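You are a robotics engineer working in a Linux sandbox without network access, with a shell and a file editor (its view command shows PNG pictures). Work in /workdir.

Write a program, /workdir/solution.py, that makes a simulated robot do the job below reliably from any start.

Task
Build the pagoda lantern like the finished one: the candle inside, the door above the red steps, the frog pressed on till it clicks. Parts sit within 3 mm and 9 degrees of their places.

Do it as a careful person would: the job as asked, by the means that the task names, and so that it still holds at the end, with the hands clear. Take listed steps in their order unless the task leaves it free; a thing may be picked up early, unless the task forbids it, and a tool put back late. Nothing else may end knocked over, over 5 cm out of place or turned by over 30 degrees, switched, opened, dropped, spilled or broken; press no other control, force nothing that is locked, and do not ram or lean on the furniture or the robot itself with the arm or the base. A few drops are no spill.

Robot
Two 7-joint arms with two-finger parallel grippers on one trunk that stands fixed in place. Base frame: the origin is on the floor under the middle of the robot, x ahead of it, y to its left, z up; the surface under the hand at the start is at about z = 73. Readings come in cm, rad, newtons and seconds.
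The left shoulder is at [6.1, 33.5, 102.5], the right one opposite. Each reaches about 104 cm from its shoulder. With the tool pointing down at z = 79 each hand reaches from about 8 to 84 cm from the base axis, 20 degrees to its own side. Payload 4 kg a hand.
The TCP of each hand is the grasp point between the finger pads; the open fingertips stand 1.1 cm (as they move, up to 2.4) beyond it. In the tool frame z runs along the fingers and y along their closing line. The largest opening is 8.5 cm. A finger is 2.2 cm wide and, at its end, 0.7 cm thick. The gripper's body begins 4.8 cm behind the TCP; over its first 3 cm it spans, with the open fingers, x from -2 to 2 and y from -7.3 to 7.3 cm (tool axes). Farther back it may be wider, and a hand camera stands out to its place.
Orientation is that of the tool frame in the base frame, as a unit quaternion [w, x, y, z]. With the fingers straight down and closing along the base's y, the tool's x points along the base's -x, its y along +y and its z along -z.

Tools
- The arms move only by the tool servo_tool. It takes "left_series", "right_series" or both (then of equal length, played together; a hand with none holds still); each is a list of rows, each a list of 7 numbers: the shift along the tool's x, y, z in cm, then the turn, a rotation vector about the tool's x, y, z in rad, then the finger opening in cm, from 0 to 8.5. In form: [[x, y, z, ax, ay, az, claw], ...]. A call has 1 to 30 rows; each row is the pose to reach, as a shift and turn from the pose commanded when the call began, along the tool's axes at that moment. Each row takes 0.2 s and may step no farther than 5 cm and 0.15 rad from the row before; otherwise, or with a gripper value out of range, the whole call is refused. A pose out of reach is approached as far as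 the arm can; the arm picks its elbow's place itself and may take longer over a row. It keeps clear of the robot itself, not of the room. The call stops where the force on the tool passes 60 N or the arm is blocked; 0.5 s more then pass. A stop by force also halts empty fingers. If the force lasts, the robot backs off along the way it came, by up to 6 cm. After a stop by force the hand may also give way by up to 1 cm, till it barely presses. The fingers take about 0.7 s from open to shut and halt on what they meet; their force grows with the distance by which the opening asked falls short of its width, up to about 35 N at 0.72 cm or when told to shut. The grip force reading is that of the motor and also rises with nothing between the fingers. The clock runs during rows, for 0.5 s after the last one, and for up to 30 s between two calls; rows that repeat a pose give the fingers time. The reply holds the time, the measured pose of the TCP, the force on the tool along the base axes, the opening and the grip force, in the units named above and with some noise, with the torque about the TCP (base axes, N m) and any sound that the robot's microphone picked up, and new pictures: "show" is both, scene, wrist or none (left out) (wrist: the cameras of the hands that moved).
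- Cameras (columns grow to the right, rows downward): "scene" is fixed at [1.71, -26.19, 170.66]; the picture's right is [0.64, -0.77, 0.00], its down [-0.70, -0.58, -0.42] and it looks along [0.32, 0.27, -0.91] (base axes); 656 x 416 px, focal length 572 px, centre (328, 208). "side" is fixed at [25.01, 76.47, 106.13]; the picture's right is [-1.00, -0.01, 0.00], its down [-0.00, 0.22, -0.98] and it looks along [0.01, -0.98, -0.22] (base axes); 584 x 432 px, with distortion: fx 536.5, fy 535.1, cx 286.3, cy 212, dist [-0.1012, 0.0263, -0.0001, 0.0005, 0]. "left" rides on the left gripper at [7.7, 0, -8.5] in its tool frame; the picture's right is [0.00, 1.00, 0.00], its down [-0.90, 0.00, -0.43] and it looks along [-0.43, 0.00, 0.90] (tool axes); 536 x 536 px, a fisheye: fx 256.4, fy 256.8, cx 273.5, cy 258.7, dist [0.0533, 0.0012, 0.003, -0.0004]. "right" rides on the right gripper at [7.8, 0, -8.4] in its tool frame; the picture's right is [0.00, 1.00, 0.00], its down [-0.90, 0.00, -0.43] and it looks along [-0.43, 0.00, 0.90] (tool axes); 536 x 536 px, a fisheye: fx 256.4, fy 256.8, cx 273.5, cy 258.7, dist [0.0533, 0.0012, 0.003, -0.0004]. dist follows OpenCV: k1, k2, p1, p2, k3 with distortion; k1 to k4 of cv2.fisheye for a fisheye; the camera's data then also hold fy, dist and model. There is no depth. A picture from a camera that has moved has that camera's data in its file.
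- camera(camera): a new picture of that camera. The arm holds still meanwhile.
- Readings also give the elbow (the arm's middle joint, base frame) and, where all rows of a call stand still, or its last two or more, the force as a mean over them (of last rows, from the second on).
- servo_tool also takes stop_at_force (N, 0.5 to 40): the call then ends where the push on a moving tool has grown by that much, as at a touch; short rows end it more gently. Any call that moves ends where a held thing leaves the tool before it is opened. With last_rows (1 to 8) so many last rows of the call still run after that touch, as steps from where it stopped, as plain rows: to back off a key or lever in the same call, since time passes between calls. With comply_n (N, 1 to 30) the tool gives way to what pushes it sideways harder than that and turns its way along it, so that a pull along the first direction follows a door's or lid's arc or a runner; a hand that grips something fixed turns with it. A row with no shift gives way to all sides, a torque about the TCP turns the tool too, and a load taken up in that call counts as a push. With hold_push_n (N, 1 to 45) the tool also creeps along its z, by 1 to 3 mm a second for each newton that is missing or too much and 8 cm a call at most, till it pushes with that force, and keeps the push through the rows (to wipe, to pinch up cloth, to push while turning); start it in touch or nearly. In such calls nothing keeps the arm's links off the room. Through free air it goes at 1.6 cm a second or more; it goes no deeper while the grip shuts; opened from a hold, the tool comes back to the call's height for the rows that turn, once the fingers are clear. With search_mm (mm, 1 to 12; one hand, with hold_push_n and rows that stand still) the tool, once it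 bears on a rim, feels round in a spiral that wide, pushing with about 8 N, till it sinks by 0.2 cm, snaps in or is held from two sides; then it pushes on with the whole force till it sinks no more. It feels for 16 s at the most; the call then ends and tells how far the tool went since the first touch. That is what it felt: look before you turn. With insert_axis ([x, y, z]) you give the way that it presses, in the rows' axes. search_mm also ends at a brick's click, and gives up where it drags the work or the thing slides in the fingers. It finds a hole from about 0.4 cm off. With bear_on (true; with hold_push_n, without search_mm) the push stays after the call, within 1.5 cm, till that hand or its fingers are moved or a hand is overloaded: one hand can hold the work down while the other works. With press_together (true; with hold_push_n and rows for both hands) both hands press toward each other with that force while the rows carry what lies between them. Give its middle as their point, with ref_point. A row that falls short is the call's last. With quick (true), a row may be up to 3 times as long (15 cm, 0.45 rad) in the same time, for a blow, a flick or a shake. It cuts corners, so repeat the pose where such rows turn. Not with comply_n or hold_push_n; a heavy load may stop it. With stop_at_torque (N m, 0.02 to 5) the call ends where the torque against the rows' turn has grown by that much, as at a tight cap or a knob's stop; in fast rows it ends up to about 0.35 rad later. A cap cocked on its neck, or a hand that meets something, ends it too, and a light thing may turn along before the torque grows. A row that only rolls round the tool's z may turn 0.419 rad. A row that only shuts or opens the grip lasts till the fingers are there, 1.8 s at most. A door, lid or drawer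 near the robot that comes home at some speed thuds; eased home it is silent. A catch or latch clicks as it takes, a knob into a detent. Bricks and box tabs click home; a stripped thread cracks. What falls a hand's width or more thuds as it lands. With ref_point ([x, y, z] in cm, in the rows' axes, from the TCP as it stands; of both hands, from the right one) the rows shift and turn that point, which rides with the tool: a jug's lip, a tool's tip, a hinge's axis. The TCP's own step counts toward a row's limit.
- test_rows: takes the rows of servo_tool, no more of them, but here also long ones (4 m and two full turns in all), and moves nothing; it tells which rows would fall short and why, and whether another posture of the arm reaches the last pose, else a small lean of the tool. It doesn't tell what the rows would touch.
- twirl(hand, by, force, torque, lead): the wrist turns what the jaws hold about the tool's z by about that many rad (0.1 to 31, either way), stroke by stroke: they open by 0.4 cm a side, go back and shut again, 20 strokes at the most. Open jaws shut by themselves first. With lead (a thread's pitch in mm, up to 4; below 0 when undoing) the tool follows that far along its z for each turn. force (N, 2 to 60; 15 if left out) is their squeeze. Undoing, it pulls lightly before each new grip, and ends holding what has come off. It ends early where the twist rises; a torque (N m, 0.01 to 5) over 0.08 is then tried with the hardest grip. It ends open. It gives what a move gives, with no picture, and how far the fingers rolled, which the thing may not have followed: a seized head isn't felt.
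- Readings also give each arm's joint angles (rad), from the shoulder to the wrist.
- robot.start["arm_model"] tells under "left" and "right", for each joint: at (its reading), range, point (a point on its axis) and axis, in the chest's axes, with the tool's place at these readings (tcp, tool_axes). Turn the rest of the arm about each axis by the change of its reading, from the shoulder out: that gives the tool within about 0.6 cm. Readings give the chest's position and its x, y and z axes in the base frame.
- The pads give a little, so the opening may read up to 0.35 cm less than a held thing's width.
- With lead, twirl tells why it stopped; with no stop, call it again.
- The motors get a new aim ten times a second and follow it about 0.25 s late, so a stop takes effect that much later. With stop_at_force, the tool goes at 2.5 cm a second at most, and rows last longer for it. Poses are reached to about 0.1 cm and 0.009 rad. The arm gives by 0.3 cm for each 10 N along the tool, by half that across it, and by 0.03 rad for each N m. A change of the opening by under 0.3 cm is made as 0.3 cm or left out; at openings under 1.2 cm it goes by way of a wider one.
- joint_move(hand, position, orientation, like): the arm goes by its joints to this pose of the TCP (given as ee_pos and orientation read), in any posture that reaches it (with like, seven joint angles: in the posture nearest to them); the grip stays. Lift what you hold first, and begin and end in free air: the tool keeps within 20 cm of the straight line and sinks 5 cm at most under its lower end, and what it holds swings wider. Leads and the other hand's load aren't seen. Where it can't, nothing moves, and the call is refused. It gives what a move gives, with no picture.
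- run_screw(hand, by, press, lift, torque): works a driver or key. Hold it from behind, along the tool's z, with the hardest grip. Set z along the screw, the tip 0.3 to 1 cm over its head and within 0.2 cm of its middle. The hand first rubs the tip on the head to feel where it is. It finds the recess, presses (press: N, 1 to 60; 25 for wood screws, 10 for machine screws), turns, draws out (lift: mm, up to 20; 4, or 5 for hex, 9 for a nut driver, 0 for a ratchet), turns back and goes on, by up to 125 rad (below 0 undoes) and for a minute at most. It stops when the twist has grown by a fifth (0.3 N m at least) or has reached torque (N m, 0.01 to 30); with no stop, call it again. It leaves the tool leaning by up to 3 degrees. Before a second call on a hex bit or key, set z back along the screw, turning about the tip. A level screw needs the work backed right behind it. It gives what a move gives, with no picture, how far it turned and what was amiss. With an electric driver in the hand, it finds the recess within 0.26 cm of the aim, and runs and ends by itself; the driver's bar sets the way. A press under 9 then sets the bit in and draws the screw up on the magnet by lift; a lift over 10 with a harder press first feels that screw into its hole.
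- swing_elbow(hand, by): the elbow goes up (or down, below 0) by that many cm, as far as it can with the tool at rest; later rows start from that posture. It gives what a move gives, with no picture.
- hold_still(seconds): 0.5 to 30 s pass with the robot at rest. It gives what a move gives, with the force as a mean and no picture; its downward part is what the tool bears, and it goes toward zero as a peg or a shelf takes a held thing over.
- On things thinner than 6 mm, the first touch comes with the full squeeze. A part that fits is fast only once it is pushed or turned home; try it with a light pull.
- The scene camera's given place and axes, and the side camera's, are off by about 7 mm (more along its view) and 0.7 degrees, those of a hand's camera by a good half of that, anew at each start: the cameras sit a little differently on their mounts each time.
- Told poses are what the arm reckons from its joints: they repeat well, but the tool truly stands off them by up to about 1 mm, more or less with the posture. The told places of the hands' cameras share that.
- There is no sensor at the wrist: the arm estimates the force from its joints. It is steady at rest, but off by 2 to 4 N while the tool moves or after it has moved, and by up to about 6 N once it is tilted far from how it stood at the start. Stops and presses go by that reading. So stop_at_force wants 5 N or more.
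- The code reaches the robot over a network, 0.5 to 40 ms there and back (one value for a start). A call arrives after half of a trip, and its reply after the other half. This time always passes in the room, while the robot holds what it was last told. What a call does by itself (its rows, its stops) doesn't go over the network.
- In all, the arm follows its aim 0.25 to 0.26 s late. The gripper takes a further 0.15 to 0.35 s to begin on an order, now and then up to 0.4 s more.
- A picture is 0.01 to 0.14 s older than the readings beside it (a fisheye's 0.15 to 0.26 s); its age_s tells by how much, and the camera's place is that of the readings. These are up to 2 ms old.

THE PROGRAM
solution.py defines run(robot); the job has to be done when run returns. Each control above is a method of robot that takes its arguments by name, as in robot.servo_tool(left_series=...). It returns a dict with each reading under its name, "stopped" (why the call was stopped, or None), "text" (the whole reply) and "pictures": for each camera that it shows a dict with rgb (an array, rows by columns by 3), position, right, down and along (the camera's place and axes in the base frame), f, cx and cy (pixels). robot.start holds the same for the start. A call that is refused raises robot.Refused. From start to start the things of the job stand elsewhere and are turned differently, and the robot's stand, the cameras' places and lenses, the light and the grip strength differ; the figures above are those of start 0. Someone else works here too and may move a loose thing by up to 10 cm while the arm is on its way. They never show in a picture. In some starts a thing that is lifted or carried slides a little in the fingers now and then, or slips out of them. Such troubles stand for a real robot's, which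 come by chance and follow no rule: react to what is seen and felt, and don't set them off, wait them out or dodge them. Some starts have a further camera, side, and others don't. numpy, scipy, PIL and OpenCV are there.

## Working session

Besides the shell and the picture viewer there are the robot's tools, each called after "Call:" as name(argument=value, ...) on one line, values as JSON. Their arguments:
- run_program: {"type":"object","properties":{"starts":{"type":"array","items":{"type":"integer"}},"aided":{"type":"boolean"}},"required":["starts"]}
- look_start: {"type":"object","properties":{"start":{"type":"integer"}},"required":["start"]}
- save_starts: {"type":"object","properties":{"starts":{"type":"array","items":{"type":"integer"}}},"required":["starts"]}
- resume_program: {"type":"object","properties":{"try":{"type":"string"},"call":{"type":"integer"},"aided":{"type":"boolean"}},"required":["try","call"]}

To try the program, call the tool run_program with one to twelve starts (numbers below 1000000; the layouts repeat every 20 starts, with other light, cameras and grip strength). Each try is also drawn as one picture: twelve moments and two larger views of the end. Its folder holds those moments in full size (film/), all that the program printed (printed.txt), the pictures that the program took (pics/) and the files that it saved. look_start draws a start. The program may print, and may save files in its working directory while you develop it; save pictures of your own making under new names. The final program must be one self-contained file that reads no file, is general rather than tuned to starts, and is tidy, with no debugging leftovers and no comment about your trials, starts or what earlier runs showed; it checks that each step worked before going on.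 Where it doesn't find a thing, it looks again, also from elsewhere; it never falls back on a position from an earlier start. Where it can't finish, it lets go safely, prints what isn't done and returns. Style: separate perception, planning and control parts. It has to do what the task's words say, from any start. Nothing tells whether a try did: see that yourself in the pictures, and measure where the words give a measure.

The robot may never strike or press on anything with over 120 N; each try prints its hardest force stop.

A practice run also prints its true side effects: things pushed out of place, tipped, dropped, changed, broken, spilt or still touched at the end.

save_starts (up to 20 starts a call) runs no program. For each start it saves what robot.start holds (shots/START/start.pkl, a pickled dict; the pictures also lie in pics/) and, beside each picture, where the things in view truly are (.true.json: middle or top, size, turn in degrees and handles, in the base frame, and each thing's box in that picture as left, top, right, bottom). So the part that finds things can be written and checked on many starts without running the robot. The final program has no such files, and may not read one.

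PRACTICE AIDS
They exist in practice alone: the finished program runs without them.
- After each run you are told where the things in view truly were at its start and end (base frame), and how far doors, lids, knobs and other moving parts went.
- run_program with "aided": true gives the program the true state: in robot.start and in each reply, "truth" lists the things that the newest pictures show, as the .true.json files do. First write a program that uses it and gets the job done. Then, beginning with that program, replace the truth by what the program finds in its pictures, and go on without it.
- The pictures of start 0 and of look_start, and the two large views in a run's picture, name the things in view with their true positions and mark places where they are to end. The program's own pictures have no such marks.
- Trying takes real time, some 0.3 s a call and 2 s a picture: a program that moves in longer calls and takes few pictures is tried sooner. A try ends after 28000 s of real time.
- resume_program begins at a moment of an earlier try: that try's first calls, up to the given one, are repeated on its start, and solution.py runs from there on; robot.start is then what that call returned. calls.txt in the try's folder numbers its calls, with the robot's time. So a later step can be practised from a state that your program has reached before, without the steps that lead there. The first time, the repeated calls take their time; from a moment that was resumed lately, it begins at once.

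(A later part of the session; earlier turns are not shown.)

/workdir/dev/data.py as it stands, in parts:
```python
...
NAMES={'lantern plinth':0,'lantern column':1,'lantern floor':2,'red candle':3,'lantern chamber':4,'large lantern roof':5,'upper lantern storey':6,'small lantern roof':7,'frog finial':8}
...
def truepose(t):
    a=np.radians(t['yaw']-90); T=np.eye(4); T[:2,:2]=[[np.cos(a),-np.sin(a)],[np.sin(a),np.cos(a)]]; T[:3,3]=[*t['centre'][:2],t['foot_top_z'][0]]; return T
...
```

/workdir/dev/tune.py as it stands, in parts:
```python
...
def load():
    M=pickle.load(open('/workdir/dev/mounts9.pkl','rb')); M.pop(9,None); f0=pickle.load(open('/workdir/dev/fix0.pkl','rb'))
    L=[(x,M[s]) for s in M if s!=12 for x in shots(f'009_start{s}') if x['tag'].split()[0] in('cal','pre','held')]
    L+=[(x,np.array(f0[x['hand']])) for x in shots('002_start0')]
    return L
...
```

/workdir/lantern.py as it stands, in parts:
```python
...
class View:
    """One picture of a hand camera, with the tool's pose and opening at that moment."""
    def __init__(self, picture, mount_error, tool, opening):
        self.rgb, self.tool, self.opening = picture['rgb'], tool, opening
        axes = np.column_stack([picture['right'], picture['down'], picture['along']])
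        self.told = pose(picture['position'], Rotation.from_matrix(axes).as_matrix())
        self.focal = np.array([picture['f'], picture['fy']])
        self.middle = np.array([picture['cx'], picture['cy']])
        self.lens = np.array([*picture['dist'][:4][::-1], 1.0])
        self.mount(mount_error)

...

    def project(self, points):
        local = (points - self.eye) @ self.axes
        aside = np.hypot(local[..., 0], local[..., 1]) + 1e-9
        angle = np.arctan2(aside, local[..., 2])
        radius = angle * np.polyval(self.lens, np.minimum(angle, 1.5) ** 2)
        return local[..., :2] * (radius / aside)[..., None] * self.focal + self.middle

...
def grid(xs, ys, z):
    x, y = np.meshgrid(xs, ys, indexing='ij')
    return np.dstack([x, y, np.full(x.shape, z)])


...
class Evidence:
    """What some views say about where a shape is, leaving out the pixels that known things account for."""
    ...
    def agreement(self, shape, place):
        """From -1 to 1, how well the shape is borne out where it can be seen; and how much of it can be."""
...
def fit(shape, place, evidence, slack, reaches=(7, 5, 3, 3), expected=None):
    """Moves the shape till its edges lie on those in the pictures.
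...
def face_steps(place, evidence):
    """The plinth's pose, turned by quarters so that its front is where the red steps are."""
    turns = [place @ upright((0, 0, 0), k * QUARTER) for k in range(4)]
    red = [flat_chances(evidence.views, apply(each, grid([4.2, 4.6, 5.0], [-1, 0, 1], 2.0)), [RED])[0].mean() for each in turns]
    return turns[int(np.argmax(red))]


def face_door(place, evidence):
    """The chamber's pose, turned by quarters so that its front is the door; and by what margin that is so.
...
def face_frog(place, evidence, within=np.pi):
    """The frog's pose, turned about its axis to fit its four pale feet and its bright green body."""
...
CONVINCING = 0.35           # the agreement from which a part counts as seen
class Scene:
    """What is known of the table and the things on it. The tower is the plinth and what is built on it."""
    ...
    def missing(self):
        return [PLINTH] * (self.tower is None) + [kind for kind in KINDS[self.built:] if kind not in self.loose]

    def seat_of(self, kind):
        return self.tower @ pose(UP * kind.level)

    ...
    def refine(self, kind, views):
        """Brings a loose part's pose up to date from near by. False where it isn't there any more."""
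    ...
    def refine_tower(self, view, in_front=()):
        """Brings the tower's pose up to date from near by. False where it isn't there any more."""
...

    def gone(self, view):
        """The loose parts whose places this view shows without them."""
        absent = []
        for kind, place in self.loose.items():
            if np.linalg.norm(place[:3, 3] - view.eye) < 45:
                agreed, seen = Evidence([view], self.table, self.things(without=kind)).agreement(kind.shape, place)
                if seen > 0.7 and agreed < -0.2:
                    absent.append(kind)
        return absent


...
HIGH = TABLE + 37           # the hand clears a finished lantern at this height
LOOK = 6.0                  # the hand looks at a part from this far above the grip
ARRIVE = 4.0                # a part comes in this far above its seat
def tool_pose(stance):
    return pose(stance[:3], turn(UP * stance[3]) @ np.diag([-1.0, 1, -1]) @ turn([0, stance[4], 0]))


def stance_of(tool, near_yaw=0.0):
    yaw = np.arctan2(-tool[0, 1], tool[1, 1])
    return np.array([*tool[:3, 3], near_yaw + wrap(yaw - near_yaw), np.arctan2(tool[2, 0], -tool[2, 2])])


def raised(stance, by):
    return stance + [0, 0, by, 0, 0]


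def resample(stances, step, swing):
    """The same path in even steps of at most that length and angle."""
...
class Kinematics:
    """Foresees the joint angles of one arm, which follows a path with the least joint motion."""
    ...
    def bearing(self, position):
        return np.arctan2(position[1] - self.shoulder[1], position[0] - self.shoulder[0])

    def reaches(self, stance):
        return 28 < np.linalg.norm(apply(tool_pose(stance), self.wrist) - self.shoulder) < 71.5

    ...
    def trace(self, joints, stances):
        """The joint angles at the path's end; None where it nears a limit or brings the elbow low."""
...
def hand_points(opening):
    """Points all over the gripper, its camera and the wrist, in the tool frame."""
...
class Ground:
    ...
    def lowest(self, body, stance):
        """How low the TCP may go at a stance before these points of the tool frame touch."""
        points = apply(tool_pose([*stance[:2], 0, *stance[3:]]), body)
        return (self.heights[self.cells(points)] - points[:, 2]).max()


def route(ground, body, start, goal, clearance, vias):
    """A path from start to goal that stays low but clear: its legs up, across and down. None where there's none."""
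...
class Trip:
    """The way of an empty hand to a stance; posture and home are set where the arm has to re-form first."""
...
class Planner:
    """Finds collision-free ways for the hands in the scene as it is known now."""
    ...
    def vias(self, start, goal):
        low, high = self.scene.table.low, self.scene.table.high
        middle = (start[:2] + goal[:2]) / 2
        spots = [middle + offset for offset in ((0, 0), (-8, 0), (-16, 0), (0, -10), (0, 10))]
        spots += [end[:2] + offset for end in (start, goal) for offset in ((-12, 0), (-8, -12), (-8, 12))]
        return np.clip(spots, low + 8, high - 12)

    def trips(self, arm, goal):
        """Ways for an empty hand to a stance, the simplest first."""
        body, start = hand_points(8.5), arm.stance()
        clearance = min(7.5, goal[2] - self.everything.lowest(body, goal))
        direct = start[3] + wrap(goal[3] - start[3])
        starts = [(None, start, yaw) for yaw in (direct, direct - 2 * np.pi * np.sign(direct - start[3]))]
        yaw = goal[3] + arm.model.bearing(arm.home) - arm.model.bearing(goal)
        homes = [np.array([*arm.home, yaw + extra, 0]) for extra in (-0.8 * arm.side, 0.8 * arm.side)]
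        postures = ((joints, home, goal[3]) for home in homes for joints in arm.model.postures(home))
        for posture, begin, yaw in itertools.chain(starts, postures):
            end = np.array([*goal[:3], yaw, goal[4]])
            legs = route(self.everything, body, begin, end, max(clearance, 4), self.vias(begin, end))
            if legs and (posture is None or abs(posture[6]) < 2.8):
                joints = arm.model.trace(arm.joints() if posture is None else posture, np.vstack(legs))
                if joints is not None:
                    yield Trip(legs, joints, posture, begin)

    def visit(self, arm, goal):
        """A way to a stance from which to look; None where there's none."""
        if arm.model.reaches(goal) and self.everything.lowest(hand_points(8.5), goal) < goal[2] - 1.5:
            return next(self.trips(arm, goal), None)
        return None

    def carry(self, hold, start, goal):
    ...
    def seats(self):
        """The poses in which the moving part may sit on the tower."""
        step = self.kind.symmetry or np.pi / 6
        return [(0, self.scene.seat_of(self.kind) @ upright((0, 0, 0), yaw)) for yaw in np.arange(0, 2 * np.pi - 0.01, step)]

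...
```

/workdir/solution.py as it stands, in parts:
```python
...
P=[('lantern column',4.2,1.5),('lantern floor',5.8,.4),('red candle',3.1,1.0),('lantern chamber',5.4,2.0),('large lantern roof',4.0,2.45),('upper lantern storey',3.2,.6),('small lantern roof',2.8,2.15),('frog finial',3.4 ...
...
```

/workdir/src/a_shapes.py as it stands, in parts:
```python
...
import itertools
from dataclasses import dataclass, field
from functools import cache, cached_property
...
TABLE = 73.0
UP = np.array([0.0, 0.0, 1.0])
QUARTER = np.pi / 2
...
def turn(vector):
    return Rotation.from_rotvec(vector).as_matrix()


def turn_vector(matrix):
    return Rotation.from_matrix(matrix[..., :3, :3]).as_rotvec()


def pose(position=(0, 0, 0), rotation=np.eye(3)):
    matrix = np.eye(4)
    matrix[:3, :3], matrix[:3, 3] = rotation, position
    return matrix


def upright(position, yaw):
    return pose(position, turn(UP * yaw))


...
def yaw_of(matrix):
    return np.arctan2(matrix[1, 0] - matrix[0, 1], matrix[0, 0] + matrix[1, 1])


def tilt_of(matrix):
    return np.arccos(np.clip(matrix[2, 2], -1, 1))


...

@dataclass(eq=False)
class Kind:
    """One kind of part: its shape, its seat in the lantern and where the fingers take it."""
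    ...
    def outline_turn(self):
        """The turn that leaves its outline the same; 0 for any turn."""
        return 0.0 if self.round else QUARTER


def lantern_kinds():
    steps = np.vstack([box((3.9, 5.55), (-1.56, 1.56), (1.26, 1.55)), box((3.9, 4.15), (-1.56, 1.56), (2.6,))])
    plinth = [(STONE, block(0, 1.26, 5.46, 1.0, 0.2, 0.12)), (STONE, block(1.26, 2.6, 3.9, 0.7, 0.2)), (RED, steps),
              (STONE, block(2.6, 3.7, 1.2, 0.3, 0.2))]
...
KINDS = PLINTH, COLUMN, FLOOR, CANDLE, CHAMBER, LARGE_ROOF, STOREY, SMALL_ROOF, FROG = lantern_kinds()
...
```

```bash
cd /workdir; df -h . | tail -1; ls runs/006_start44/pics | head -8
python - <<'P'
import re
s=open('src/b_camera.py').read()
s=s.replace("""        self.rgb, self.tool, self.opening = picture['rgb'], tool, opening
""","""        self.picture, self.rgb, self.tool, self.opening = picture, picture['rgb'], tool, opening
""")
s=s.replace("""    def project(self, points):
        local = (points - self.eye)""","""    def remounted(self, error):
        return View(self.picture, error, self.tool, self.opening)

    def project(self, points):
        local = (points - self.eye)""")
open('src/b_camera.py','w').write(s)
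s=open('src/a_shapes.py').read()
s=s.replace("from dataclasses import dataclass, field","from dataclasses import dataclass")
open('src/a_shapes.py','w').write(s)

s=open('src/e_plan.py').read()
old=s[s.index("    def trips(self, arm, goal):"):s.index("    def visit(self, arm, goal):")]
new='''    def trips(self, arm, goal):
        """Ways for an empty hand to a stance near the table, the simplest first."""
        body = hand_points(8.5)
        clearance = np.clip(goal[2] - self.everything.lowest(body, goal), 4, 7.5)
        return trips(arm, goal, lambda begin, end: route(self.everything, body, begin, end, clearance, self.vias(begin, end)))

'''
s=s.replace(old,new)
s=s.replace('''@dataclass
class Transfer:''','''def overhead(start, goal):
    """The legs of a way that passes high over everything."""
    over = [raised(stance, max(HIGH - stance[2], 0)) for stance in (start, goal)]
    return [np.array([start, over[0]]), np.array(over), np.array([over[1], goal])]


def trips(arm, goal, find_legs=overhead):
    """The trips to a stance that the arm's joints allow, first those that begin in its present posture."""
    start = arm.stance()
    direct = start[3] + wrap(goal[3] - start[3])
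    starts = [(None, start, yaw) for yaw in (direct, direct - 2 * np.pi * np.sign(direct - start[3]))]
    yaw = goal[3] + arm.model.bearing(arm.home) - arm.model.bearing(goal)
    homes = [np.array([*arm.home, yaw + extra, 0]) for extra in (-0.8 * arm.side, 0.8 * arm.side)]
    postures = ((joints, home, goal[3]) for home in homes for joints in arm.model.postures(home) if abs(joints[6]) < 2.8)
    for posture, begin, yaw in itertools.chain(starts, postures):
        legs = find_legs(begin, np.array([*goal[:3], yaw, goal[4]]))
        joints = legs and arm.model.trace(arm.joints() if posture is None else posture, np.vstack(legs))
        if joints is not None:
            yield Trip(legs, joints, posture, begin)


@dataclass
class Transfer:''')
s=s.replace('''    def visit(self, arm, goal):
        """A way to a stance from which to look; None where there's none."""
        if arm.model.reaches(goal) and self.everything.lowest(hand_points(8.5), goal) < goal[2] - 1.5:
            return next(self.trips(arm, goal), None)
        return None
''','''    def allows(self, arm, stance):
        return arm.model.reaches(stance) and self.everything.lowest(hand_points(8.5), stance) < stance[2] - 1.5

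    def visit(self, arm, goal):
        """A way to a stance from which to look; None where there's none."""
        return next(self.trips(arm, goal), None) if self.allows(arm, goal) else None

    def calibration_stances(self, arm):
        """Stances round one open spot of the table, from which the arm's camera sees it from all sides."""
        table, wanted = self.scene.table, np.array([42, 12 * arm.side, TABLE])
        spots = grid(*(np.arange(low + 10, high - 14, 3) for low, high in zip(table.low, table.high)), TABLE).reshape(-1, 3)
        ways = np.array([(0, 26, 0), (0, 13, 0.35), (0, 15, -0.35), (1, 13, 0), (2, 13, 0), (1, 19, 0)])
        for spot in sorted(spots, key=lambda each: np.linalg.norm(each - wanted)):
            stances = [np.array([*(spot + UP * height), quarters * QUARTER * arm.side, pitch]) for quarters, height, pitch in ways]
            if all(self.allows(arm, stance) for stance in stances):
                return stances
        return []

    def lookouts(self, arm, place, height, pitch):
        """Stances over a thing that look at it across each of its corners, the most convenient first."""
        stances = [np.array([*place[:2, 3], place[2, 3] + height + extra, yaw_of(place) + (k + 0.5) * QUARTER, pitch * share])
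                   for extra, share in ((0, 1), (3, 0.5)) for k in range(4)]
        easiest = arm.model.bearing(place[:3, 3]) + 0.4 * arm.side
        return sorted(stances, key=lambda stance: stance[2] + abs(wrap(stance[3] - easiest)))
''')
open('src/e_plan.py','w').write(s)
P
cat > src/f_control.py <<'P'
# ---------------------------------------------------------------------------------- control

class Setback(Exception):
    """A step didn't go as planned."""


class Arm:
    """One arm with its gripper and its camera. Both arms keep the same readings up to date."""

    def __init__(self, robot, name, readings):
        self.robot, self.name, self.readings = robot, name, readings
        self.side = 1 if name == 'left' else -1
        self.model = Kinematics(readings['arm_model'][name], pose(readings['chest position'], np.array(readings['chest axes']).T))
        self.home, self.parking = np.array([36, 26 * self.side, HIGH]), np.array([30, 50 * self.side, HIGH])
        self.opening, self.mount_error, self.calibrated, self.sounds = 8.5, np.zeros(6), False, ''

    def read(self, name):
        return np.array(self.readings[f'{self.name}_{name}'], float)

    def tool(self):
        return pose(self.read('ee_pos'), Rotation.from_quat(np.roll(self.read('orientation'), -1)).as_matrix())

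    def stance(self, near_yaw=0.0):
        return stance_of(self.tool(), near_yaw)

    def joints(self):
        return self.read('joint angles')

    def look(self):
        picture = self.robot.camera(camera=self.name)['pictures'][self.name]
        return View(picture, self.mount_error, self.tool(), float(np.clip(self.read('grip_width'), 0, 8.5)))

    def _call(self, control, **arguments):
        """Runs one control. True where it ended at the touch that was asked for."""
        try:
            reply = control(**arguments)
        except self.robot.Refused as refusal:
            raise Setback(f'the {self.name} arm refused: {refusal}') from refusal
        self.readings.update(reply)
        self.sounds += str(reply.get('heard', ''))
        if reply['stopped'] and 'as was asked' not in reply['stopped']:
            raise Setback(reply['stopped'])
        return bool(reply['stopped'])

    def grip(self, opening):
        """Drives the fingers to an opening and tells where they halted."""
        self.opening = float(np.clip(opening, 0, 8.5))
        self._call(self.robot.servo_tool, **{f'{self.name}_series': [[0, 0, 0, 0, 0, 0, self.opening]]})
        return float(self.read('grip_width'))

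    def follow(self, legs, step=3.5, touch=None):
        """Moves along legs of stances, so many cm a row. True where a touch of that force ended the move."""
        stances = []
        for leg in legs:
            if np.ptp(leg, axis=0).max() > 0.01:
                stances += [*resample(leg, step, 0.13)[1:], leg[-1]]
        options = {} if touch is None else {'stop_at_force': touch}
        for first in range(0, len(stances), 20):
            moves = [np.linalg.inv(self.tool()) @ tool_pose(stance) for stance in stances[first:first + 20]]
            rows = [[*move[:3, 3].tolist(), *turn_vector(move).tolist(), self.opening] for move in moves]
            if self._call(self.robot.servo_tool, **{f'{self.name}_series': rows}, **options):
                return True
        return False

    def move(self, goal, step=3.5, touch=None):
        """Moves straight to a stance near by. True where a touch ended the move."""
        return self.follow([np.array([self.stance(goal[3]), goal])], step, touch)

    def settle(self, goal, touch=None):
        """Moves to a stance near by and corrects till it is there exactly."""
        for _ in range(4):
            if self.move(goal, 1.5, touch):
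                raise Setback('the hand met something on its way')
            gap = self.stance(goal[3]) - goal
            if np.linalg.norm(gap[:3]) < 0.06 and np.linalg.norm(gap[3:]) < 0.012:
                return
        if np.linalg.norm(gap[:3]) > 0.3 or np.linalg.norm(gap[3:]) > 0.04:
            raise Setback('the arm falls short of its aim')

    def rise(self, by):
        """Moves straight up, but no higher than needed to clear everything."""
        stance = self.stance()
        if stance[2] < HIGH - 1:
            self.move(raised(stance, min(by, HIGH - stance[2])))

    def withdraw(self, position):
        """Goes high over everything to a position, turning with the arm so as to spare the wrist."""
        start = self.stance()
        yaw = start[3] + self.model.bearing(position) - self.model.bearing(start)
        self.follow(overhead(start, np.array([*position, yaw, 0])))

    def park(self):
        if np.linalg.norm(self.stance()[:3] - self.parking) > 5:
            self.withdraw(self.parking)

    def travel(self, trip):
        """Makes a trip with the empty hand."""
        if trip.posture is not None:
            self.withdraw(self.home + 8 * UP)
            above = tool_pose(raised(trip.home, 8))
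            self._call(self.robot.joint_move, hand=self.name, position=above[:3, 3].tolist(), like=trip.posture.tolist(),
                       orientation=np.roll(Rotation.from_matrix(above[:3, :3]).as_quat(), 1).tolist())
            self.move(trip.home)
        self.follow(trip.legs)
        if np.linalg.norm(self.stance()[:3] - trip.legs[-1][-1][:3]) > 1.5:
            raise Setback('the arm falls short of its aim')
P
cat > src/g_task.py <<'P'
# ---------------------------------------------------------------------------------- the job

# Stances high over the table from which the right hand surveys it; the later rounds see behind things.
OUTLOOKS = [[(42, -24, 108, -0.26, -0.26), (42, -4, 108, -0.26, -0.26), (40, 16, 108, -0.26, -0.26)],
            [(50, 5, 108, -1.6, 0), (50, -28, 108, 0.8, 0)],
            [(30, -15, 108, 0, 0), (46, 24, 108, -0.8, 0)]]
NUDGES = 0.17 * np.array([(0, 0), (0, 0), (1, 0), (-1, 0), (0, 1), (0, -1), (1, 1), (-1, -1), (1, -1), (-1, 1)])
HOVER = 1.5                 # a part this far above its seat is just clear of the peg
SEATED = 0.33               # a part that stops less than this above its seat has gone over the peg


class Builder:
    """Carries out the job step by step, and checks each step."""

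    def __init__(self, robot):
        readings = dict(robot.start)
        self.right, self.left = Arm(robot, 'right', readings), Arm(robot, 'left', readings)
        self.scene = Scene()
        self.holder = self.held = self.hold = None      # the arm that holds a part, its kind, its pose in the tool frame
        self.shunned = {kind: [] for kind in KINDS}
        self.clicked = False

    def done(self):
        return self.scene.built == len(KINDS) and self.clicked

    def build(self):
        setbacks, surveyed = 0, False
        while not self.done() and setbacks < 16:
            try:
                if not surveyed:
                    self.let_go()
                    self.survey()
                    surveyed = True
                elif self.scene.built < len(KINDS):
                    self.add(KINDS[self.scene.built])
                else:
                    self.press_frog()
            except Setback as setback:
                print(f'Setback: {setback}')
                setbacks, surveyed = setbacks + 1, False

    # ------------------------------------------------------------------ looking

    def use(self, arm):
        """Gets the other arm out of the way and this one's camera calibrated."""
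        (self.left if arm is self.right else self.right).park()
        if not arm.calibrated:
            self.calibrate(arm)

    def calibrate(self, arm, views=()):
        planner, views = Planner(self.scene), list(views)
        stances = planner.calibration_stances(arm)
        for stance in stances:
            if trip := planner.visit(arm, stance):
                arm.travel(trip)
                views.append(arm.look())
        error, matches = calibrate(views, stances[0]) if stances else (None, 0)
        if matches < 60:
            raise Setback(f'the {arm.name} camera sees too little to be calibrated')
        arm.mount_error, arm.calibrated = error, True

    def survey(self):
        """Finds everything anew, from more and more places as long as something is missing."""
        arm, views = self.right, []
        arm.rise(np.inf)
        self.left.park()
        for stances in OUTLOOKS:
            for stance in stances:
                if trip := next(trips(arm, np.array(stance)), None):
                    arm.travel(trip)
                    views.append(arm.look())
            self.scene.survey(views)
            if self.scene.sample is not None and not arm.calibrated:
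                self.calibrate(arm, views)
                views = [view.remounted(arm.mount_error) for view in views]
                self.scene.survey(views)
            if self.scene.sample is not None and not self.scene.missing():
                break
        if self.scene.sample is None or self.scene.tower is None:
            raise Setback('the plinth or the finished lantern is not to be seen')
        if self.scene.built == 1:
            self.inspect_plinth()

    def close_views(self, place, height, pitch):
        """Yields views of a thing from one side after another."""
        for arm in sorted((self.right, self.left), key=lambda each: each is self.left and place[1, 3] < 28):
            planner = Planner(self.scene)
            for stance in planner.lookouts(arm, place, height, pitch):
                if planner.allows(arm, stance):
                    self.use(arm)
                    if trip := planner.visit(arm, stance):
                        arm.opening = 8.5
                        arm.travel(trip)
                        yield arm.look()

    def inspect_plinth(self):
        for view in itertools.islice(self.close_views(self.scene.tower, 15, 0), 1):
            if not self.scene.refine_tower(view):
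                raise Setback('the plinth is no longer in its place')
            self.scene.tower = face_steps(self.scene.tower, Evidence([view], self.scene.table))

    def find_front(self, kind):
        """Looks closely which way the chamber's door or the frog faces."""
        views = []
        for view in self.close_views(self.scene.loose[kind], *((10.5, -0.4) if kind is CHAMBER else (8, 0))):
            views.append(view)
            if not self.scene.refine(kind, views):
                raise Setback(f'the {kind.name} is no longer in its place')
            if self.scene.face(kind, views):
                return
        raise Setback(f'the front of the {kind.name} is not to be made out')

    # ------------------------------------------------------------------ moving parts

    def add(self, kind):
        """Puts the next part on the tower."""
        if kind not in self.scene.loose:
            raise Setback(f'the {kind.name} is not to be seen')
        if kind.symmetry > QUARTER:
            self.find_front(kind)
        transfer = self.approach(kind, lambda planner: planner.seats())
        if transfer is None:
            raise Setback(f'there is no way to bring the {kind.name} to the tower')
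        self.pick(kind, transfer)
        self.carry(transfer.target, transfer.sweep)
        self.seat(transfer.target)
        if kind is FROG:
            self.click()
        self.release()
        self.scene.built += 1
        self.check_top(transfer.arm)

    def approach(self, kind, targets):
        """Plans a part's transfer and brings the open hand over it, where it checks the plan by a close look."""
        for _ in range(4):
            planner = Planner(self.scene, kind)
            arms = [(0, self.right), (4 if self.left.calibrated else 6, self.left)]
            transfer = planner.transfer(arms, targets(planner), ARRIVE, self.shunned[kind])
            if transfer is None:
                return None
            arm, before = transfer.arm, self.scene.loose[kind]
            stance = arm.stance()
            self.use(arm)
            if not np.allclose(arm.stance(), stance, atol=0.2):
                continue
            arm.opening = transfer.opening
            arm.travel(transfer.trip)
            view = arm.look()
            if not self.scene.refine(kind, [view]) or self.scene.has_changed(view):
                raise Setback(f'things round the {kind.name} are no longer in their places')
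            change = np.linalg.inv(before) @ self.scene.loose[kind]
            if np.linalg.norm(change[:3, 3]) < 0.6 and abs(yaw_of(change)) < 0.2:
                return transfer
        raise Setback(f'the {kind.name} keeps showing in other places')

    def pick(self, kind, transfer):
        arm, place = transfer.arm, self.scene.loose[kind]
        stance = stance_of(place @ transfer.grasp)
        self.shunned[kind].append((arm, stance))
        arm.settle(raised(stance, LOOK - 1))
        arm.settle(stance, touch=7)
        width = arm.grip(kind.width - 0.8)
        if abs(width - kind.width + 0.05) > 0.35:
            raise Setback(f'the fingers did not close on the {kind.name} as they should')
        view = arm.look()
        self.hold = Hold(kind, place, view, self.scene.table)
        self.holder, self.held = arm, kind
        del self.scene.loose[kind]
        self.shunned[kind].pop()

    def carry(self, target, sweep):
        """Brings the held part to just above a target."""
        start = self.holder.stance()
        goal = raised(stance_of(target @ np.linalg.inv(self.hold.pose), start[3] + sweep), ARRIVE)
        legs = Planner(self.scene, self.held).carry(self.hold.pose, start, goal)
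        if legs is None:
            raise Setback(f'there is no clear way for the {self.held.name}')
        self.holder.follow(legs, 2.5)

    def aim(self, target):
        """Looks at the held part and the tower. Returns the seat, turned like the target, and the stance that fills it."""
        view = self.holder.look()
        if not self.hold.update(view):
            raise Setback(f'the {self.held.name} has shifted too much in the fingers')
        if not self.scene.refine_tower(view, [(self.held.shape, view.tool @ self.hold.pose)]):
            raise Setback('the tower is no longer in its place')
        seat = self.scene.seat_of(self.held)
        seat = seat @ upright((0, 0, 0), self.held.nearest_turn(yaw_of(np.linalg.inv(seat) @ target)))
        return seat, self.hold.stance_for(seat)

    def seat(self, target):
        """Lowers the held part over its peg; where it lands on top instead, looks again and feels round."""
        arm = self.holder
        seat, stance = self.aim(target)
        arm.settle(raised(stance, ARRIVE - 0.5))
        for nudge in NUDGES:
            arm.settle(raised(stance, HOVER), touch=7)
            seat, stance = self.aim(target)
            stance[:2] += turn(UP * yaw_of(seat))[:2, :2] @ nudge
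            arm.settle(raised(stance, HOVER))
            for force in (5, 8):
                touched = arm.move(raised(stance, -0.8), 0.25, force)
                if (arm.tool() @ self.hold.pose)[2, 3] - seat[2, 3] < SEATED:
                    if touched:
                        return
                    raise Setback(f'the {self.held.name} met no seat')
            arm.move(raised(stance, HOVER), 1.0)
        raise Setback(f'the {self.held.name} does not go onto its seat')

    def click(self):
        """Presses the held frog down till it clicks or begins to slide in the fingers."""
        arm = self.holder
        start, arm.sounds = arm.stance(), ''
        for _ in range(6):
            arm.move(raised(arm.stance(), -0.4), 0.1, 7)
            self.clicked = 'snap' in arm.sounds
            if self.clicked or start[2] - arm.stance()[2] > 0.4:
                break

    def release(self):
        arm = self.holder
        arm.grip(self.held.width + 1.2)
        self.holder = self.held = self.hold = None
        arm.rise(LOOK + 1)

    def check_top(self, arm):
        kind = KINDS[self.scene.built - 1]
        if not self.scene.top_sits(arm.look()):
            raise Setback(f'the {kind.name} does not sit as it should')
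        print(f'The {kind.name} is in place.')

    def press_frog(self):
        raise Setback('the frog has not clicked')

    def let_go(self):
        """Sets down what a hand holds, and lifts both hands clear of everything."""
        arm = self.holder
        if arm and abs(arm.read('grip_width') - self.held.width) < 0.6:
            raise Setback('holding')
        self.holder = self.held = self.hold = None
        for arm in (self.right, self.left):
            if arm.opening < 8.5:
                arm.grip(max(arm.opening, arm.read('grip_width') + 1.2))
            arm.rise(np.inf)
            arm.opening = 8.5


def run(robot):
    builder = Builder(robot)
    builder.build()
    builder.let_go()
    builder.right.park()
    builder.left.park()
    print('The lantern is finished.' if builder.done() else 'Not done')
P
python - <<'P'
s=open('/workdir/src/d_world.py').read()
old=s[s.index("    def gone(self, view):"):]
new='''    def face(self, kind, views):
        """Turns the pose of the chamber or the frog to where these near views show its front. False where they don't."""
        evidence = Evidence(views, self.table, self.things(without=kind))
        if kind is FROG:
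            self.loose[kind] = face_frog(self.loose[kind], evidence)
            return len(views) > 1
        self.loose[kind], margin = face_door(self.loose[kind], evidence)
        return margin > 0.6

    def top_sits(self, view):
        """Whether a near view shows the tower's topmost part in its seat."""
        kind = KINDS[self.built - 1]
        if not self.refine_tower(view):
            return False
        return Evidence([view], self.table).agreement(kind.shape, self.seat_of(kind))[0] > CONVINCING

    def has_changed(self, view):
        """Whether a view plainly shows the place of a known thing without it."""
        things = self.things()
        for shape, place in things:
            if place is not self.sample and np.linalg.norm(place[:3, 3] - view.eye) < 45:
                others = [thing for thing in things if thing[1] is not place]
                agreed, seen = Evidence([view], self.table, others).agreement(shape, place)
                if seen > 0.7 and agreed < -0.2:
                    return True
        return False


class Hold:
    """Where a part sits in the fingers: its pose in the tool frame, kept up to date by the hand's camera."""

    def __init__(self, kind, place, view, table):
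        """Begins with a view of the part in the shut fingers, while it still stands at about that place."""
        self.kind, self.table = kind, table
        square = 0 if kind.round else wrap(stance_of(view.tool)[3] - yaw_of(place), QUARTER)
        slack = np.array([0.15, 0.15, 0, 0, 0, 0 if kind.round else 0.01])
        place, _ = fit(kind.shape, place @ upright((0, 0, 0), square), Evidence([view], table), slack, (5, 4, 3))
        self.first = self.pose = np.linalg.inv(view.tool) @ place
        self.first_seen = self.seen = self.pose
        self.first_seen = self.seen = self.locate(view)[0]

    def locate(self, view):
        """The part's pose in the tool frame as a view shows it, and how well the view agrees with that."""
        kind, evidence, expected = self.kind, Evidence([view], self.table), view.tool @ self.seen
        slack = np.array([0.12, 0.12, 0.5, 0.01, 0.01, 0 if kind.round else 0.02])
        fits = [fit(kind.shape, expected @ pose(UP * slide), evidence, slack, (6, 4, 3), expected) for slide in (0, -0.35, -0.7, 0.35)]
        place = max(fits, key=lambda entry: entry[1] * (1.15 if entry is fits[0] else 1))[0]
        if kind is FROG:
            place = face_frog(place, evidence, 0.3)
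        return np.linalg.inv(view.tool) @ place, evidence.agreement(kind.shape, place)[0]

    def update(self, view):
        """Takes in how the part has slid since it was gripped. False where it isn't to be made out."""
        seen, agreed = self.locate(view)
        if agreed > CONVINCING:
            self.seen, self.pose = seen, seen @ np.linalg.inv(self.first_seen) @ self.first
        return agreed > CONVINCING

    def stance_for(self, place):
        """The stance that brings the part to a place."""
        stance = stance_of(place @ np.linalg.inv(self.pose))
        stance[:3] += place[:3, 3] - (tool_pose(stance) @ self.pose)[:3, 3]
        return stance
'''
s=s.replace(old,new)
open('/workdir/src/d_world.py','w').write(s)
s=open('/workdir/src/a_shapes.py').read()
s=s.replace('''        return 0.0 if self.round else QUARTER
''','''        return 0.0 if self.round else QUARTER

    def nearest_turn(self, yaw):
        """Of the turns that leave it looking the same, the one nearest to yaw."""
        return yaw - wrap(yaw, self.symmetry) if self.symmetry else yaw
''')
open('/workdir/src/a_shapes.py','w').write(s)
P
cat > dev/rec.py <<'P'
"""Recorder, replay and logging around the real program (development only)."""
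import pickle, time, glob, os, traceback, numpy as np, cv2
from data import NAMES, truepose
np.set_printoptions(precision=2,suppress=True,linewidth=220)
def pack(r):
    r=dict(r); r['pictures']={c:{**p,'rgb':cv2.imencode('.png',p['rgb'])[1]} for c,p in (r.get('pictures') or {}).items()}; return r
def unpack(r):
    r=dict(r); r['pictures']={c:{**p,'rgb':cv2.imdecode(p['rgb'],1)} for c,p in r['pictures'].items()}; return r
class Recorder:
    def __init__(s,robot):
        s.robot=robot; s.start=robot.start; s.Refused=robot.Refused; s.log=[('start',{},pack(robot.start))]; s.truth={}; s.note(robot.start)
    def note(s,r):
        for t in r.get('truth') or []: s.truth[t['name']]=t
        s.last=r
    def __getattr__(s,name):
        def call(**a):
            try: r=getattr(s.robot,name)(**a)
            except s.Refused as e: s.log.append((name,a,str(e))); raise
            s.log.append((name,a,pack(r))); s.note(r); return r
        return call
    def n(s): return len(s.log)-1
class End(BaseException): pass
class Replay:
    class Refused(Exception): pass
    def __init__(s,run,until=1e9):
        s.rec=pickle.load(open(glob.glob(f'/workdir/runs/{run}/log.pkl')[0],'rb')); s.start=unpack(s.rec[0][2]); s.i=0; s.until=until
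    def __getattr__(s,name):
        def call(**a):
            s.i+=1
            if s.i>=len(s.rec) or s.i>s.until: raise End()
            while s.rec[s.i][0]!=name:
                if name=='camera' or s.rec[s.i][0]=='joint_move':
                    s.i+=1
                    if s.i>=len(s.rec): raise End()
                else:
                    s.i-=1; j=s.i
                    while j and (s.rec[j][0]=='camera' or isinstance(s.rec[j][2],str)): j-=1
                    return {**unpack(s.rec[j][2]),'stopped':None}
            r=s.rec[s.i][2]
            if isinstance(r,str): raise s.Refused(r)
            return unpack(r)
        return call
def views(run,L):
    """All views of a run with the final calibration: list of (call, hand, View, truth)."""
    rec=pickle.load(open(glob.glob(f'/workdir/runs/{run}/log.pkl')[0],'rb')); mounts=pickle.load(open(glob.glob(f'/workdir/runs/{run}/mounts.pkl')[0],'rb')); last=rec[0][2]; out={}
    for i,(name,a,r) in enumerate(rec):
        if name=='camera':
            h=a['camera']; T=L.pose(last[h+'_ee_pos'],L.Rotation.from_quat(np.roll(last[h+'_orientation'],-1)).as_matrix())
            v=L.View(unpack(r)['pictures'][h],mounts[h],T,min(max(last[h+'_grip_width'],0),8.5)); v.truth={t['name']:t for t in r.get('truth') or []}; v.hand=h; out[i]=v
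        elif not isinstance(r,str): last=r
    return out
def run(L,robot,save=True):
    R=Recorder(robot); import logs; B=logs.attach(L,R); t=time.time()
    try: L.run(R)
    except Exception: traceback.print_exc(file=__import__('sys').stdout)
    finally:
        print('calls',R.n(),'cpu',round(time.process_time()),'real',round(time.time()-t))
        if save:
            pickle.dump(R.log,open('log.pkl','wb')); pickle.dump({a.name:a.mount_error for a in (B[0].left,B[0].right)},open('mounts.pkl','wb'))
P
cat > dev/logs.py <<'P'
import numpy as np, builtins
from data import NAMES, truepose
TN={i:n for n,i in NAMES.items()}
def attach(L,R):
    B=[]
    if not hasattr(L,'_orig'): L._orig={}
    def say(*a): builtins.print('%3d'%R.n(),*a)
    L.print=say
    def wrap(cls,name,after):
        if not hasattr(cls,name): return
        f=L._orig.setdefault((cls,name),getattr(cls,name))
        def g(*a,**k):
            r=f(*a,**k); after(r,*a,**k); return r
        setattr(cls,name,g)
    def vs(kind,P):
        t=R.truth.get(TN[L.KINDS.index(kind)])
        if not t: return ''
        T=truepose(t); return 'err %s %d tilt %s'%(P[:3,3]-T[:3,3],round(np.degrees(L.wrap(L.yaw_of(P)-L.yaw_of(T),kind.symmetry))) if kind.symmetry else 0,t['tilt'])
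    def six(P): return '%s %s'%(P[:3,3],np.degrees(L.turn_vector(P)).round(1))
    wrap(L.Builder,'__init__',lambda r,b,robot:B.append(b))
    wrap(L.Scene,'survey',lambda r,s,v:say('survey',len(v),'built',s.built,'missing',[k.name for k in s.missing()],'tipped',[(k.name,round(np.degrees(L.tilt_of(p)))) for k,p in s.loose.items() if L.tilt_of(p)>.1]))
    wrap(L,'calibrate',lambda r,*a:say('calib',r[0][:3],np.degrees(r[0][3:]),r[1]))
    wrap(L.Scene,'refine',lambda r,s,k,v:say('  refine',k.name,r,vs(k,s.loose[k])))
    wrap(L.Scene,'face',lambda r,s,k,v:say('  face',k.name,r,vs(k,s.loose[k])))
    wrap(L.Scene,'refine_tower',lambda r,s,*a:say('  tower',r,s.tower[:2,3],round(np.degrees(L.yaw_of(s.tower)),1),vs(L.PLINTH,s.tower)))
    wrap(L.Planner,'transfer',lambda r,p,*a:say('plan',p.kind.name,r and (r.arm.name,'reform' if r.trip.posture is not None else '',np.degrees(r.trip.legs[-1][-1][3:]).round(),round(np.degrees(r.sweep)),r.opening)))
    wrap(L.Hold,'__init__',lambda r,h,k,place,v,*a:say('  hold moved',six(np.linalg.inv(place)@v.tool@h.pose),'bias',(np.linalg.inv(h.first)@h.first_seen)[:3,3]))
    wrap(L.Hold,'update',lambda r,h,v:say('  slid',r,six(np.linalg.inv(h.first)@h.pose),vs(h.kind,v.tool@h.pose)))
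    def moved(r,arm,goal,step=3.5,touch=None):
        b=B[0]
        if touch and step<.5:
            gap=(arm.tool()@b.hold.pose)[2,3]-b.scene.seat_of(b.held)[2,3] if b.hold else arm.stance()[2]
            say('  push',touch,r,'gap %.2f'%gap,arm.read('ft_force'),R.last.get('heard',''))
    wrap(L.Arm,'move',moved)
    def called(r,arm,control,**a):
        if R.last.get('heard'): say('  heard',R.last['heard'])
        if 'like' in a: say('  joint_move',np.array(a['like']),arm.joints())
    wrap(L.Arm,'_call',called)
    return B
P
cat > dev/wrapper.py <<'P'
import sys; sys.path[:0]=['/workdir/dev','/workdir']
import lantern, rec
def run(robot): rec.run(lantern, robot)
P
cp dev/wrapper.py solution.py; ./build.sh; python -c "import lantern" && python dev/plantest.py 0 7
```

```text
/dev/vda        252G  2.2G   80G   3% /
000_left.json
000_left.png
000_right.json
000_right.png
000_scene.json
000_scene.png
000_side.json
000_side.png
593 [772, 249, 226, 98, 413, 718, 122, 420, 121]
 0 r  -10   0  -11 1.8|r    3   0  -24 1.8|r    0   0    8 1.8|r  -38   0   17 1.8|r    0   0  -22 1.8|r  -35   0   13 1.8|r   -4   0  -16 1.8|r   31   0  -22 1.8 2
 7 r  -12   0  -29 1.8|r  -63   0   22 1.8|r  -21   0   10 1.8|r  -35   0   -5 1.8|r   -5   0  -35 1.8|l* -59  -8   18 1.8|r   -2   0  -38 1.8|r    0   0 -101 1.8 2
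```

Call:
run_program(starts=[40,47], aided=true)

```text
start 40: the program ran to its end; ended at 461 s after 312 calls; force stops 0; side effects: none; picture: runs/010_start40/film.png
truly, at the start (base frame, cm): lantern plinth middle [48.3, -18.0, 74.8], turned 159.0 degrees; lantern column middle [35.0, -14.2, 75.7], turned -100.0 degrees; lantern floor middle [29.8, 2.1, 74.5], turned -177.0 degrees; red candle middle [34.8, -5.6, 74.2], turned -150.0 degrees; lantern chamber middle [53.5, -32.6, 76.2], turned 142.0 degrees; large lantern roof middle [43.2, 7.8, 75.3], turned -89.0 degrees; upper lantern storey middle [26.5, 15.4, 75.0], turned 145.0 degrees; small lantern roof middle [33.6, -31.9, 75.1], turned -95.0 degrees; frog finial middle [21.6, 5.2, 74.6], turned -178.0 degrees; finished pagoda lantern middle [57.7, 2.0, 86.9], turned -90.0 degrees; bamboo tray middle [40.0, 29.5, 73.9], turned -90.0 degrees
truly, at the end (base frame, cm): lantern plinth middle [48.4, -18.0, 74.9], turned 159.0 degrees; lantern column middle [48.4, -18.1, 78.3], turned -111.0 degrees; lantern floor middle [48.4, -18.1, 81.5], turned 159.0 degrees; red candle middle [48.4, -18.0, 83.5], turned -140.0 degrees; lantern chamber middle [48.4, -18.1, 85.5], turned 159.0 degrees; large lantern roof middle [48.4, -18.1, 90.0], turned -111.0 degrees; upper lantern storey middle [48.5, -18.1, 93.3], turned 159.0 degrees; small lantern roof middle [48.5, -18.1, 96.3], turned -111.0 degrees; frog finial middle [48.5, -18.1, 99.2], turned 163.0 degrees; bamboo tray middle [40.0, 29.5, 73.9], turned -90.0 degrees
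  0.  ] 0 tilt 0
180   push 5 True gap 0.02 [ 1.8 -0.4  1.2] 
183   tower True [ 48.33 -18.12] 69.1 err [-0.07 -0.12  0.  ] 0 tilt 0
183 The small roof is in place.
185   refine frog True err [-0.07  0.04 -0.  ] -92 tilt 0
185   face frog False err [-0.07  0.04 -0.  ] 1 tilt 0
187   refine frog True err [-0.05  0.03  0.  ] 1 tilt 0
187   face frog True err [-0.05  0.03  0.  ] 1 tilt 0
187 plan frog ('right', '', array([33.,  0.]), -24, 5.16)
189   refine frog True err [-0.03 -0.02  0.  ] 1 tilt 0
193   hold moved [0.01 0.03 0.  ] [-0.  0.  0.] bias [-0.02  0.03  0.08]
196   slid True [-0.01  0.   -0.03] [-0.   0.  -5.7] err [-0.13  0.05 -0.05] -6 tilt 0
196   tower True [ 48.42 -18.11] 69.2 err [ 0.02 -0.11  0.  ] 0 tilt 0
199   slid True [-0.06  0.02  0.01] [-0.1  0.  -4.6] err [-0.12 -0.01 -0.  ] -4 tilt 0
199   tower True [ 48.38 -18.1 ] 69.2 err [-0.02 -0.1   0.  ] 0 tilt 0
201   push 5 True gap 0.12 [ 0.6 -1.2  1.7] 
202   push 7 True gap 0.12 [ 0.1 -1.   1.2] 
203   push 7 True gap 0.12 [ 0.3 -1.3  1.5] 
204   push 7 True gap 0.12 [ 0.1 -1.4  1.5] 
205   push 7 True gap 0.12 [-0.4 -0.9  1.4] 
206   push 7 True gap 0.12 [ 0.  -0.8  2.2] 
207   push 7 True gap 0.12 [ 0.9 -1.3  2.6] 
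210   tower True [ 48.43 -18.05] 69.2 err [ 0.03 -0.05  0.  ] 0 tilt 0
210 The frog is in place.
210 Setback: the frog has not clicked
218 survey 3 built 9 missing [] tipped []
218 Setback: the frog has not clicked
225 survey 3 built 9 missing [] tipped []
225 Setback: the frog has not clicked
232 survey 3 built 9 missing [] tipped []
232 Setback: the frog has not clicked
239 survey 3 built 9 missing [] tipped []
239 Setback: the frog has not clicked
246 survey 3 built 9 missing [] tipped []
246 Setback: the frog has not clicked
253 survey 3 built 9 missing [] tipped []
253 Setback: the frog has not clicked
260 survey 3 built 9 missing [] tipped []
260 Setback: the frog has not clicked
267 survey 3 built 9 missing [] tipped []
267 Setback: the frog has not clicked
274 survey 3 built 9 missing [] tipped []
274 Setback: the frog has not clicked
281 survey 3 built 9 missing [] tipped []
281 Setback: the frog has not clicked
288 survey 3 built 9 missing [] tipped []
288 Setback: the frog has not clicked
295 survey 3 built 9 missing [] tipped []
295 Setback: the frog has not clicked
302 survey 3 built 9 missing [] tipped []
302 Setback: the frog has not clicked
309 survey 3 built 9 missing [] tipped []
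309 Setback: the frog has not clicked
312 Not done
calls 312 cpu 39 real 435

start 47: the program ran to its end; ended at 329 s after 234 calls; force stops 0; side effects: none; picture: runs/010_start47/film.png
truly, at the start (base frame, cm): lantern plinth middle [56.1, -4.2, 74.8], turned -41.0 degrees; lantern column middle [67.9, -11.5, 75.7], turned 78.0 degrees; lantern floor middle [41.4, 11.8, 74.5], turned 117.0 degrees; red candle middle [39.7, -12.3, 74.2], turned -51.0 degrees; lantern chamber middle [37.6, -4.2, 76.2], turned -35.0 degrees; large lantern roof middle [53.8, 14.0, 75.3], turned -96.0 degrees; upper lantern storey middle [63.3, 22.6, 75.0], turned 30.0 degrees; small lantern roof middle [48.1, -28.0, 75.1], turned -93.0 degrees; frog finial middle [36.6, -21.8, 74.6], turned 61.0 degrees; finished pagoda lantern middle [67.7, 12.0, 86.9], turned -90.0 degrees; bamboo tray middle [50.0, 39.5, 73.9], turned -90.0 degrees
truly, at the end (base frame, cm): lantern plinth middle [56.3, -4.0, 74.9], turned -42.0 degrees; lantern column middle [56.4, -3.9, 78.3], turned 48.0 degrees; lantern floor middle [56.4, -3.9, 81.5], turned 137.0 degrees; red candle middle [56.3, -3.9, 83.5], turned -63.0 degrees; lantern chamber middle [56.3, -3.9, 85.5], turned -42.0 degrees; large lantern roof middle [56.4, -3.9, 90.0], turned -131.0 degrees; upper lantern storey middle [56.3, -3.9, 93.3], turned 49.0 degrees; small lantern roof middle [56.4, -3.9, 96.3], turned -131.0 degrees; frog finial middle [56.4, -3.9, 99.1], turned -41.0 degrees; bamboo tray middle [50.0, 39.5, 73.9], turned -90.0 degrees
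, 18, 5.0)
148 calib [ 0.   -0.3   0.07] [ 0.06 -0.12 -0.01] 573
148 plan storey ('left', '', array([301.,  -8.]), 18, 5.0)
152   refine storey True err [-0.11 -0.05 -0.  ] 1 tilt 0
158   hold moved [-0.12 -0.05 -0.  ] [-0.   0.   0.1] bias [-0.   -0.07 -0.08]
161   slid True [-0.01 -0.02 -0.16] [-0.   0.   0.1] err [ 0.04 -0.12  0.1 ] 0 tilt 3
161   tower True [56.39 -4.1 ] -130.8 err [ 0.09 -0.1   0.  ] 1 tilt 0
168   slid True [-0.02 -0.03 -0.15] [-0.   0.   0.1] err [-0.01 -0.1   0.02] 0 tilt 3
168   tower True [56.33 -4.01] -130.9 err [ 0.03 -0.01  0.  ] 1 tilt 0
170   push 5 True gap 0.10 [ 0.8 -0.3 -0.5] 
173   tower True [56.35 -4.01] -130.7 err [ 0.05 -0.01  0.  ] 1 tilt 0
173 The storey is in place.
173 plan small roof ('right', '', array([-3.,  0.]), -38, 4.6)
177   refine small roof True err [ 0.06 -0.06  0.  ] 0 tilt 0
185   hold moved [-0.   -0.01  0.  ] [ 0.   0.  -0.5] bias [-0.04 -0.    0.16]
187   slid True [-0.02 -0.04  0.  ] [-0.1  0.  -0.1] err [ 0.05 -0.04  0.08] 0 tilt 0
187   tower True [56.35 -3.96] -131.0 err [0.05 0.04 0.  ] 1 tilt 0
191   slid True [-0.01 -0.02  0.01] [-0.   0.  -0.2] err [-0.02 -0.09  0.01] 0 tilt 0
191   tower True [56.34 -3.99] -131.1 err [0.04 0.01 0.  ] 1 tilt 0
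193   push 5 True gap 0.06 [ 0.7 -1.9 -0.3] 
196   tower True [56.36 -4.01] -131.2 err [ 0.06 -0.01  0.  ] 1 tilt 0
196 The small roof is in place.
198   refine frog True err [-0.03 -0.09 -0.  ] 29 tilt 0
198   face frog False err [-0.03 -0.09 -0.  ] -1 tilt 0
200   refine frog True err [-0.02 -0.08  0.  ] -1 tilt 0
200   face frog True err [-0.02 -0.08  0.  ] 1 tilt 0
200 plan frog ('right', '', array([-28.,  -0.]), -103, 5.16)
202   refine frog True err [-0.04 -0.1   0.  ] 1 tilt 0
212   hold moved [-0.03 -0.01 -0.  ] [ 0. -0. -0.] bias [ 0.01  0.   -0.02]
215   slid True [-0.01  0.08 -0.02] [ 0. -0.  0.] err [-0.01 -0.01 -0.04] 2 tilt 0
215   tower True [56.31 -4.03] -131.2 err [ 0.01 -0.03  0.  ] 1 tilt 0
220   slid True [-0.04  0.07  0.06] [ 0.  -0.  -1.1] err [0.02 0.05 0.05] 0 tilt 0
220   tower True [56.3  -3.96] -131.1 err [0.   0.04 0.  ] 1 tilt 0
223   push 5 True gap 0.15 [-1.3  0.4  0.6] 
224   push 7 False gap 0.13 [-2.  -0.1  4.6] 
225   push 7 False gap 0.12 [-1.6 -1.5  9.9] 
226   push 7 False gap 0.11 [-3.  -2.1 14.3] 
227   heard snap
227   push 7 False gap 0.01 [ 0.  -2.5 19.8] snap
230   tower True [56.32 -3.95] -131.0 err [0.02 0.05 0.  ] 1 tilt 0
230 The frog is in place.
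234 The lantern is finished.
calls 234 cpu 23 real 313
```

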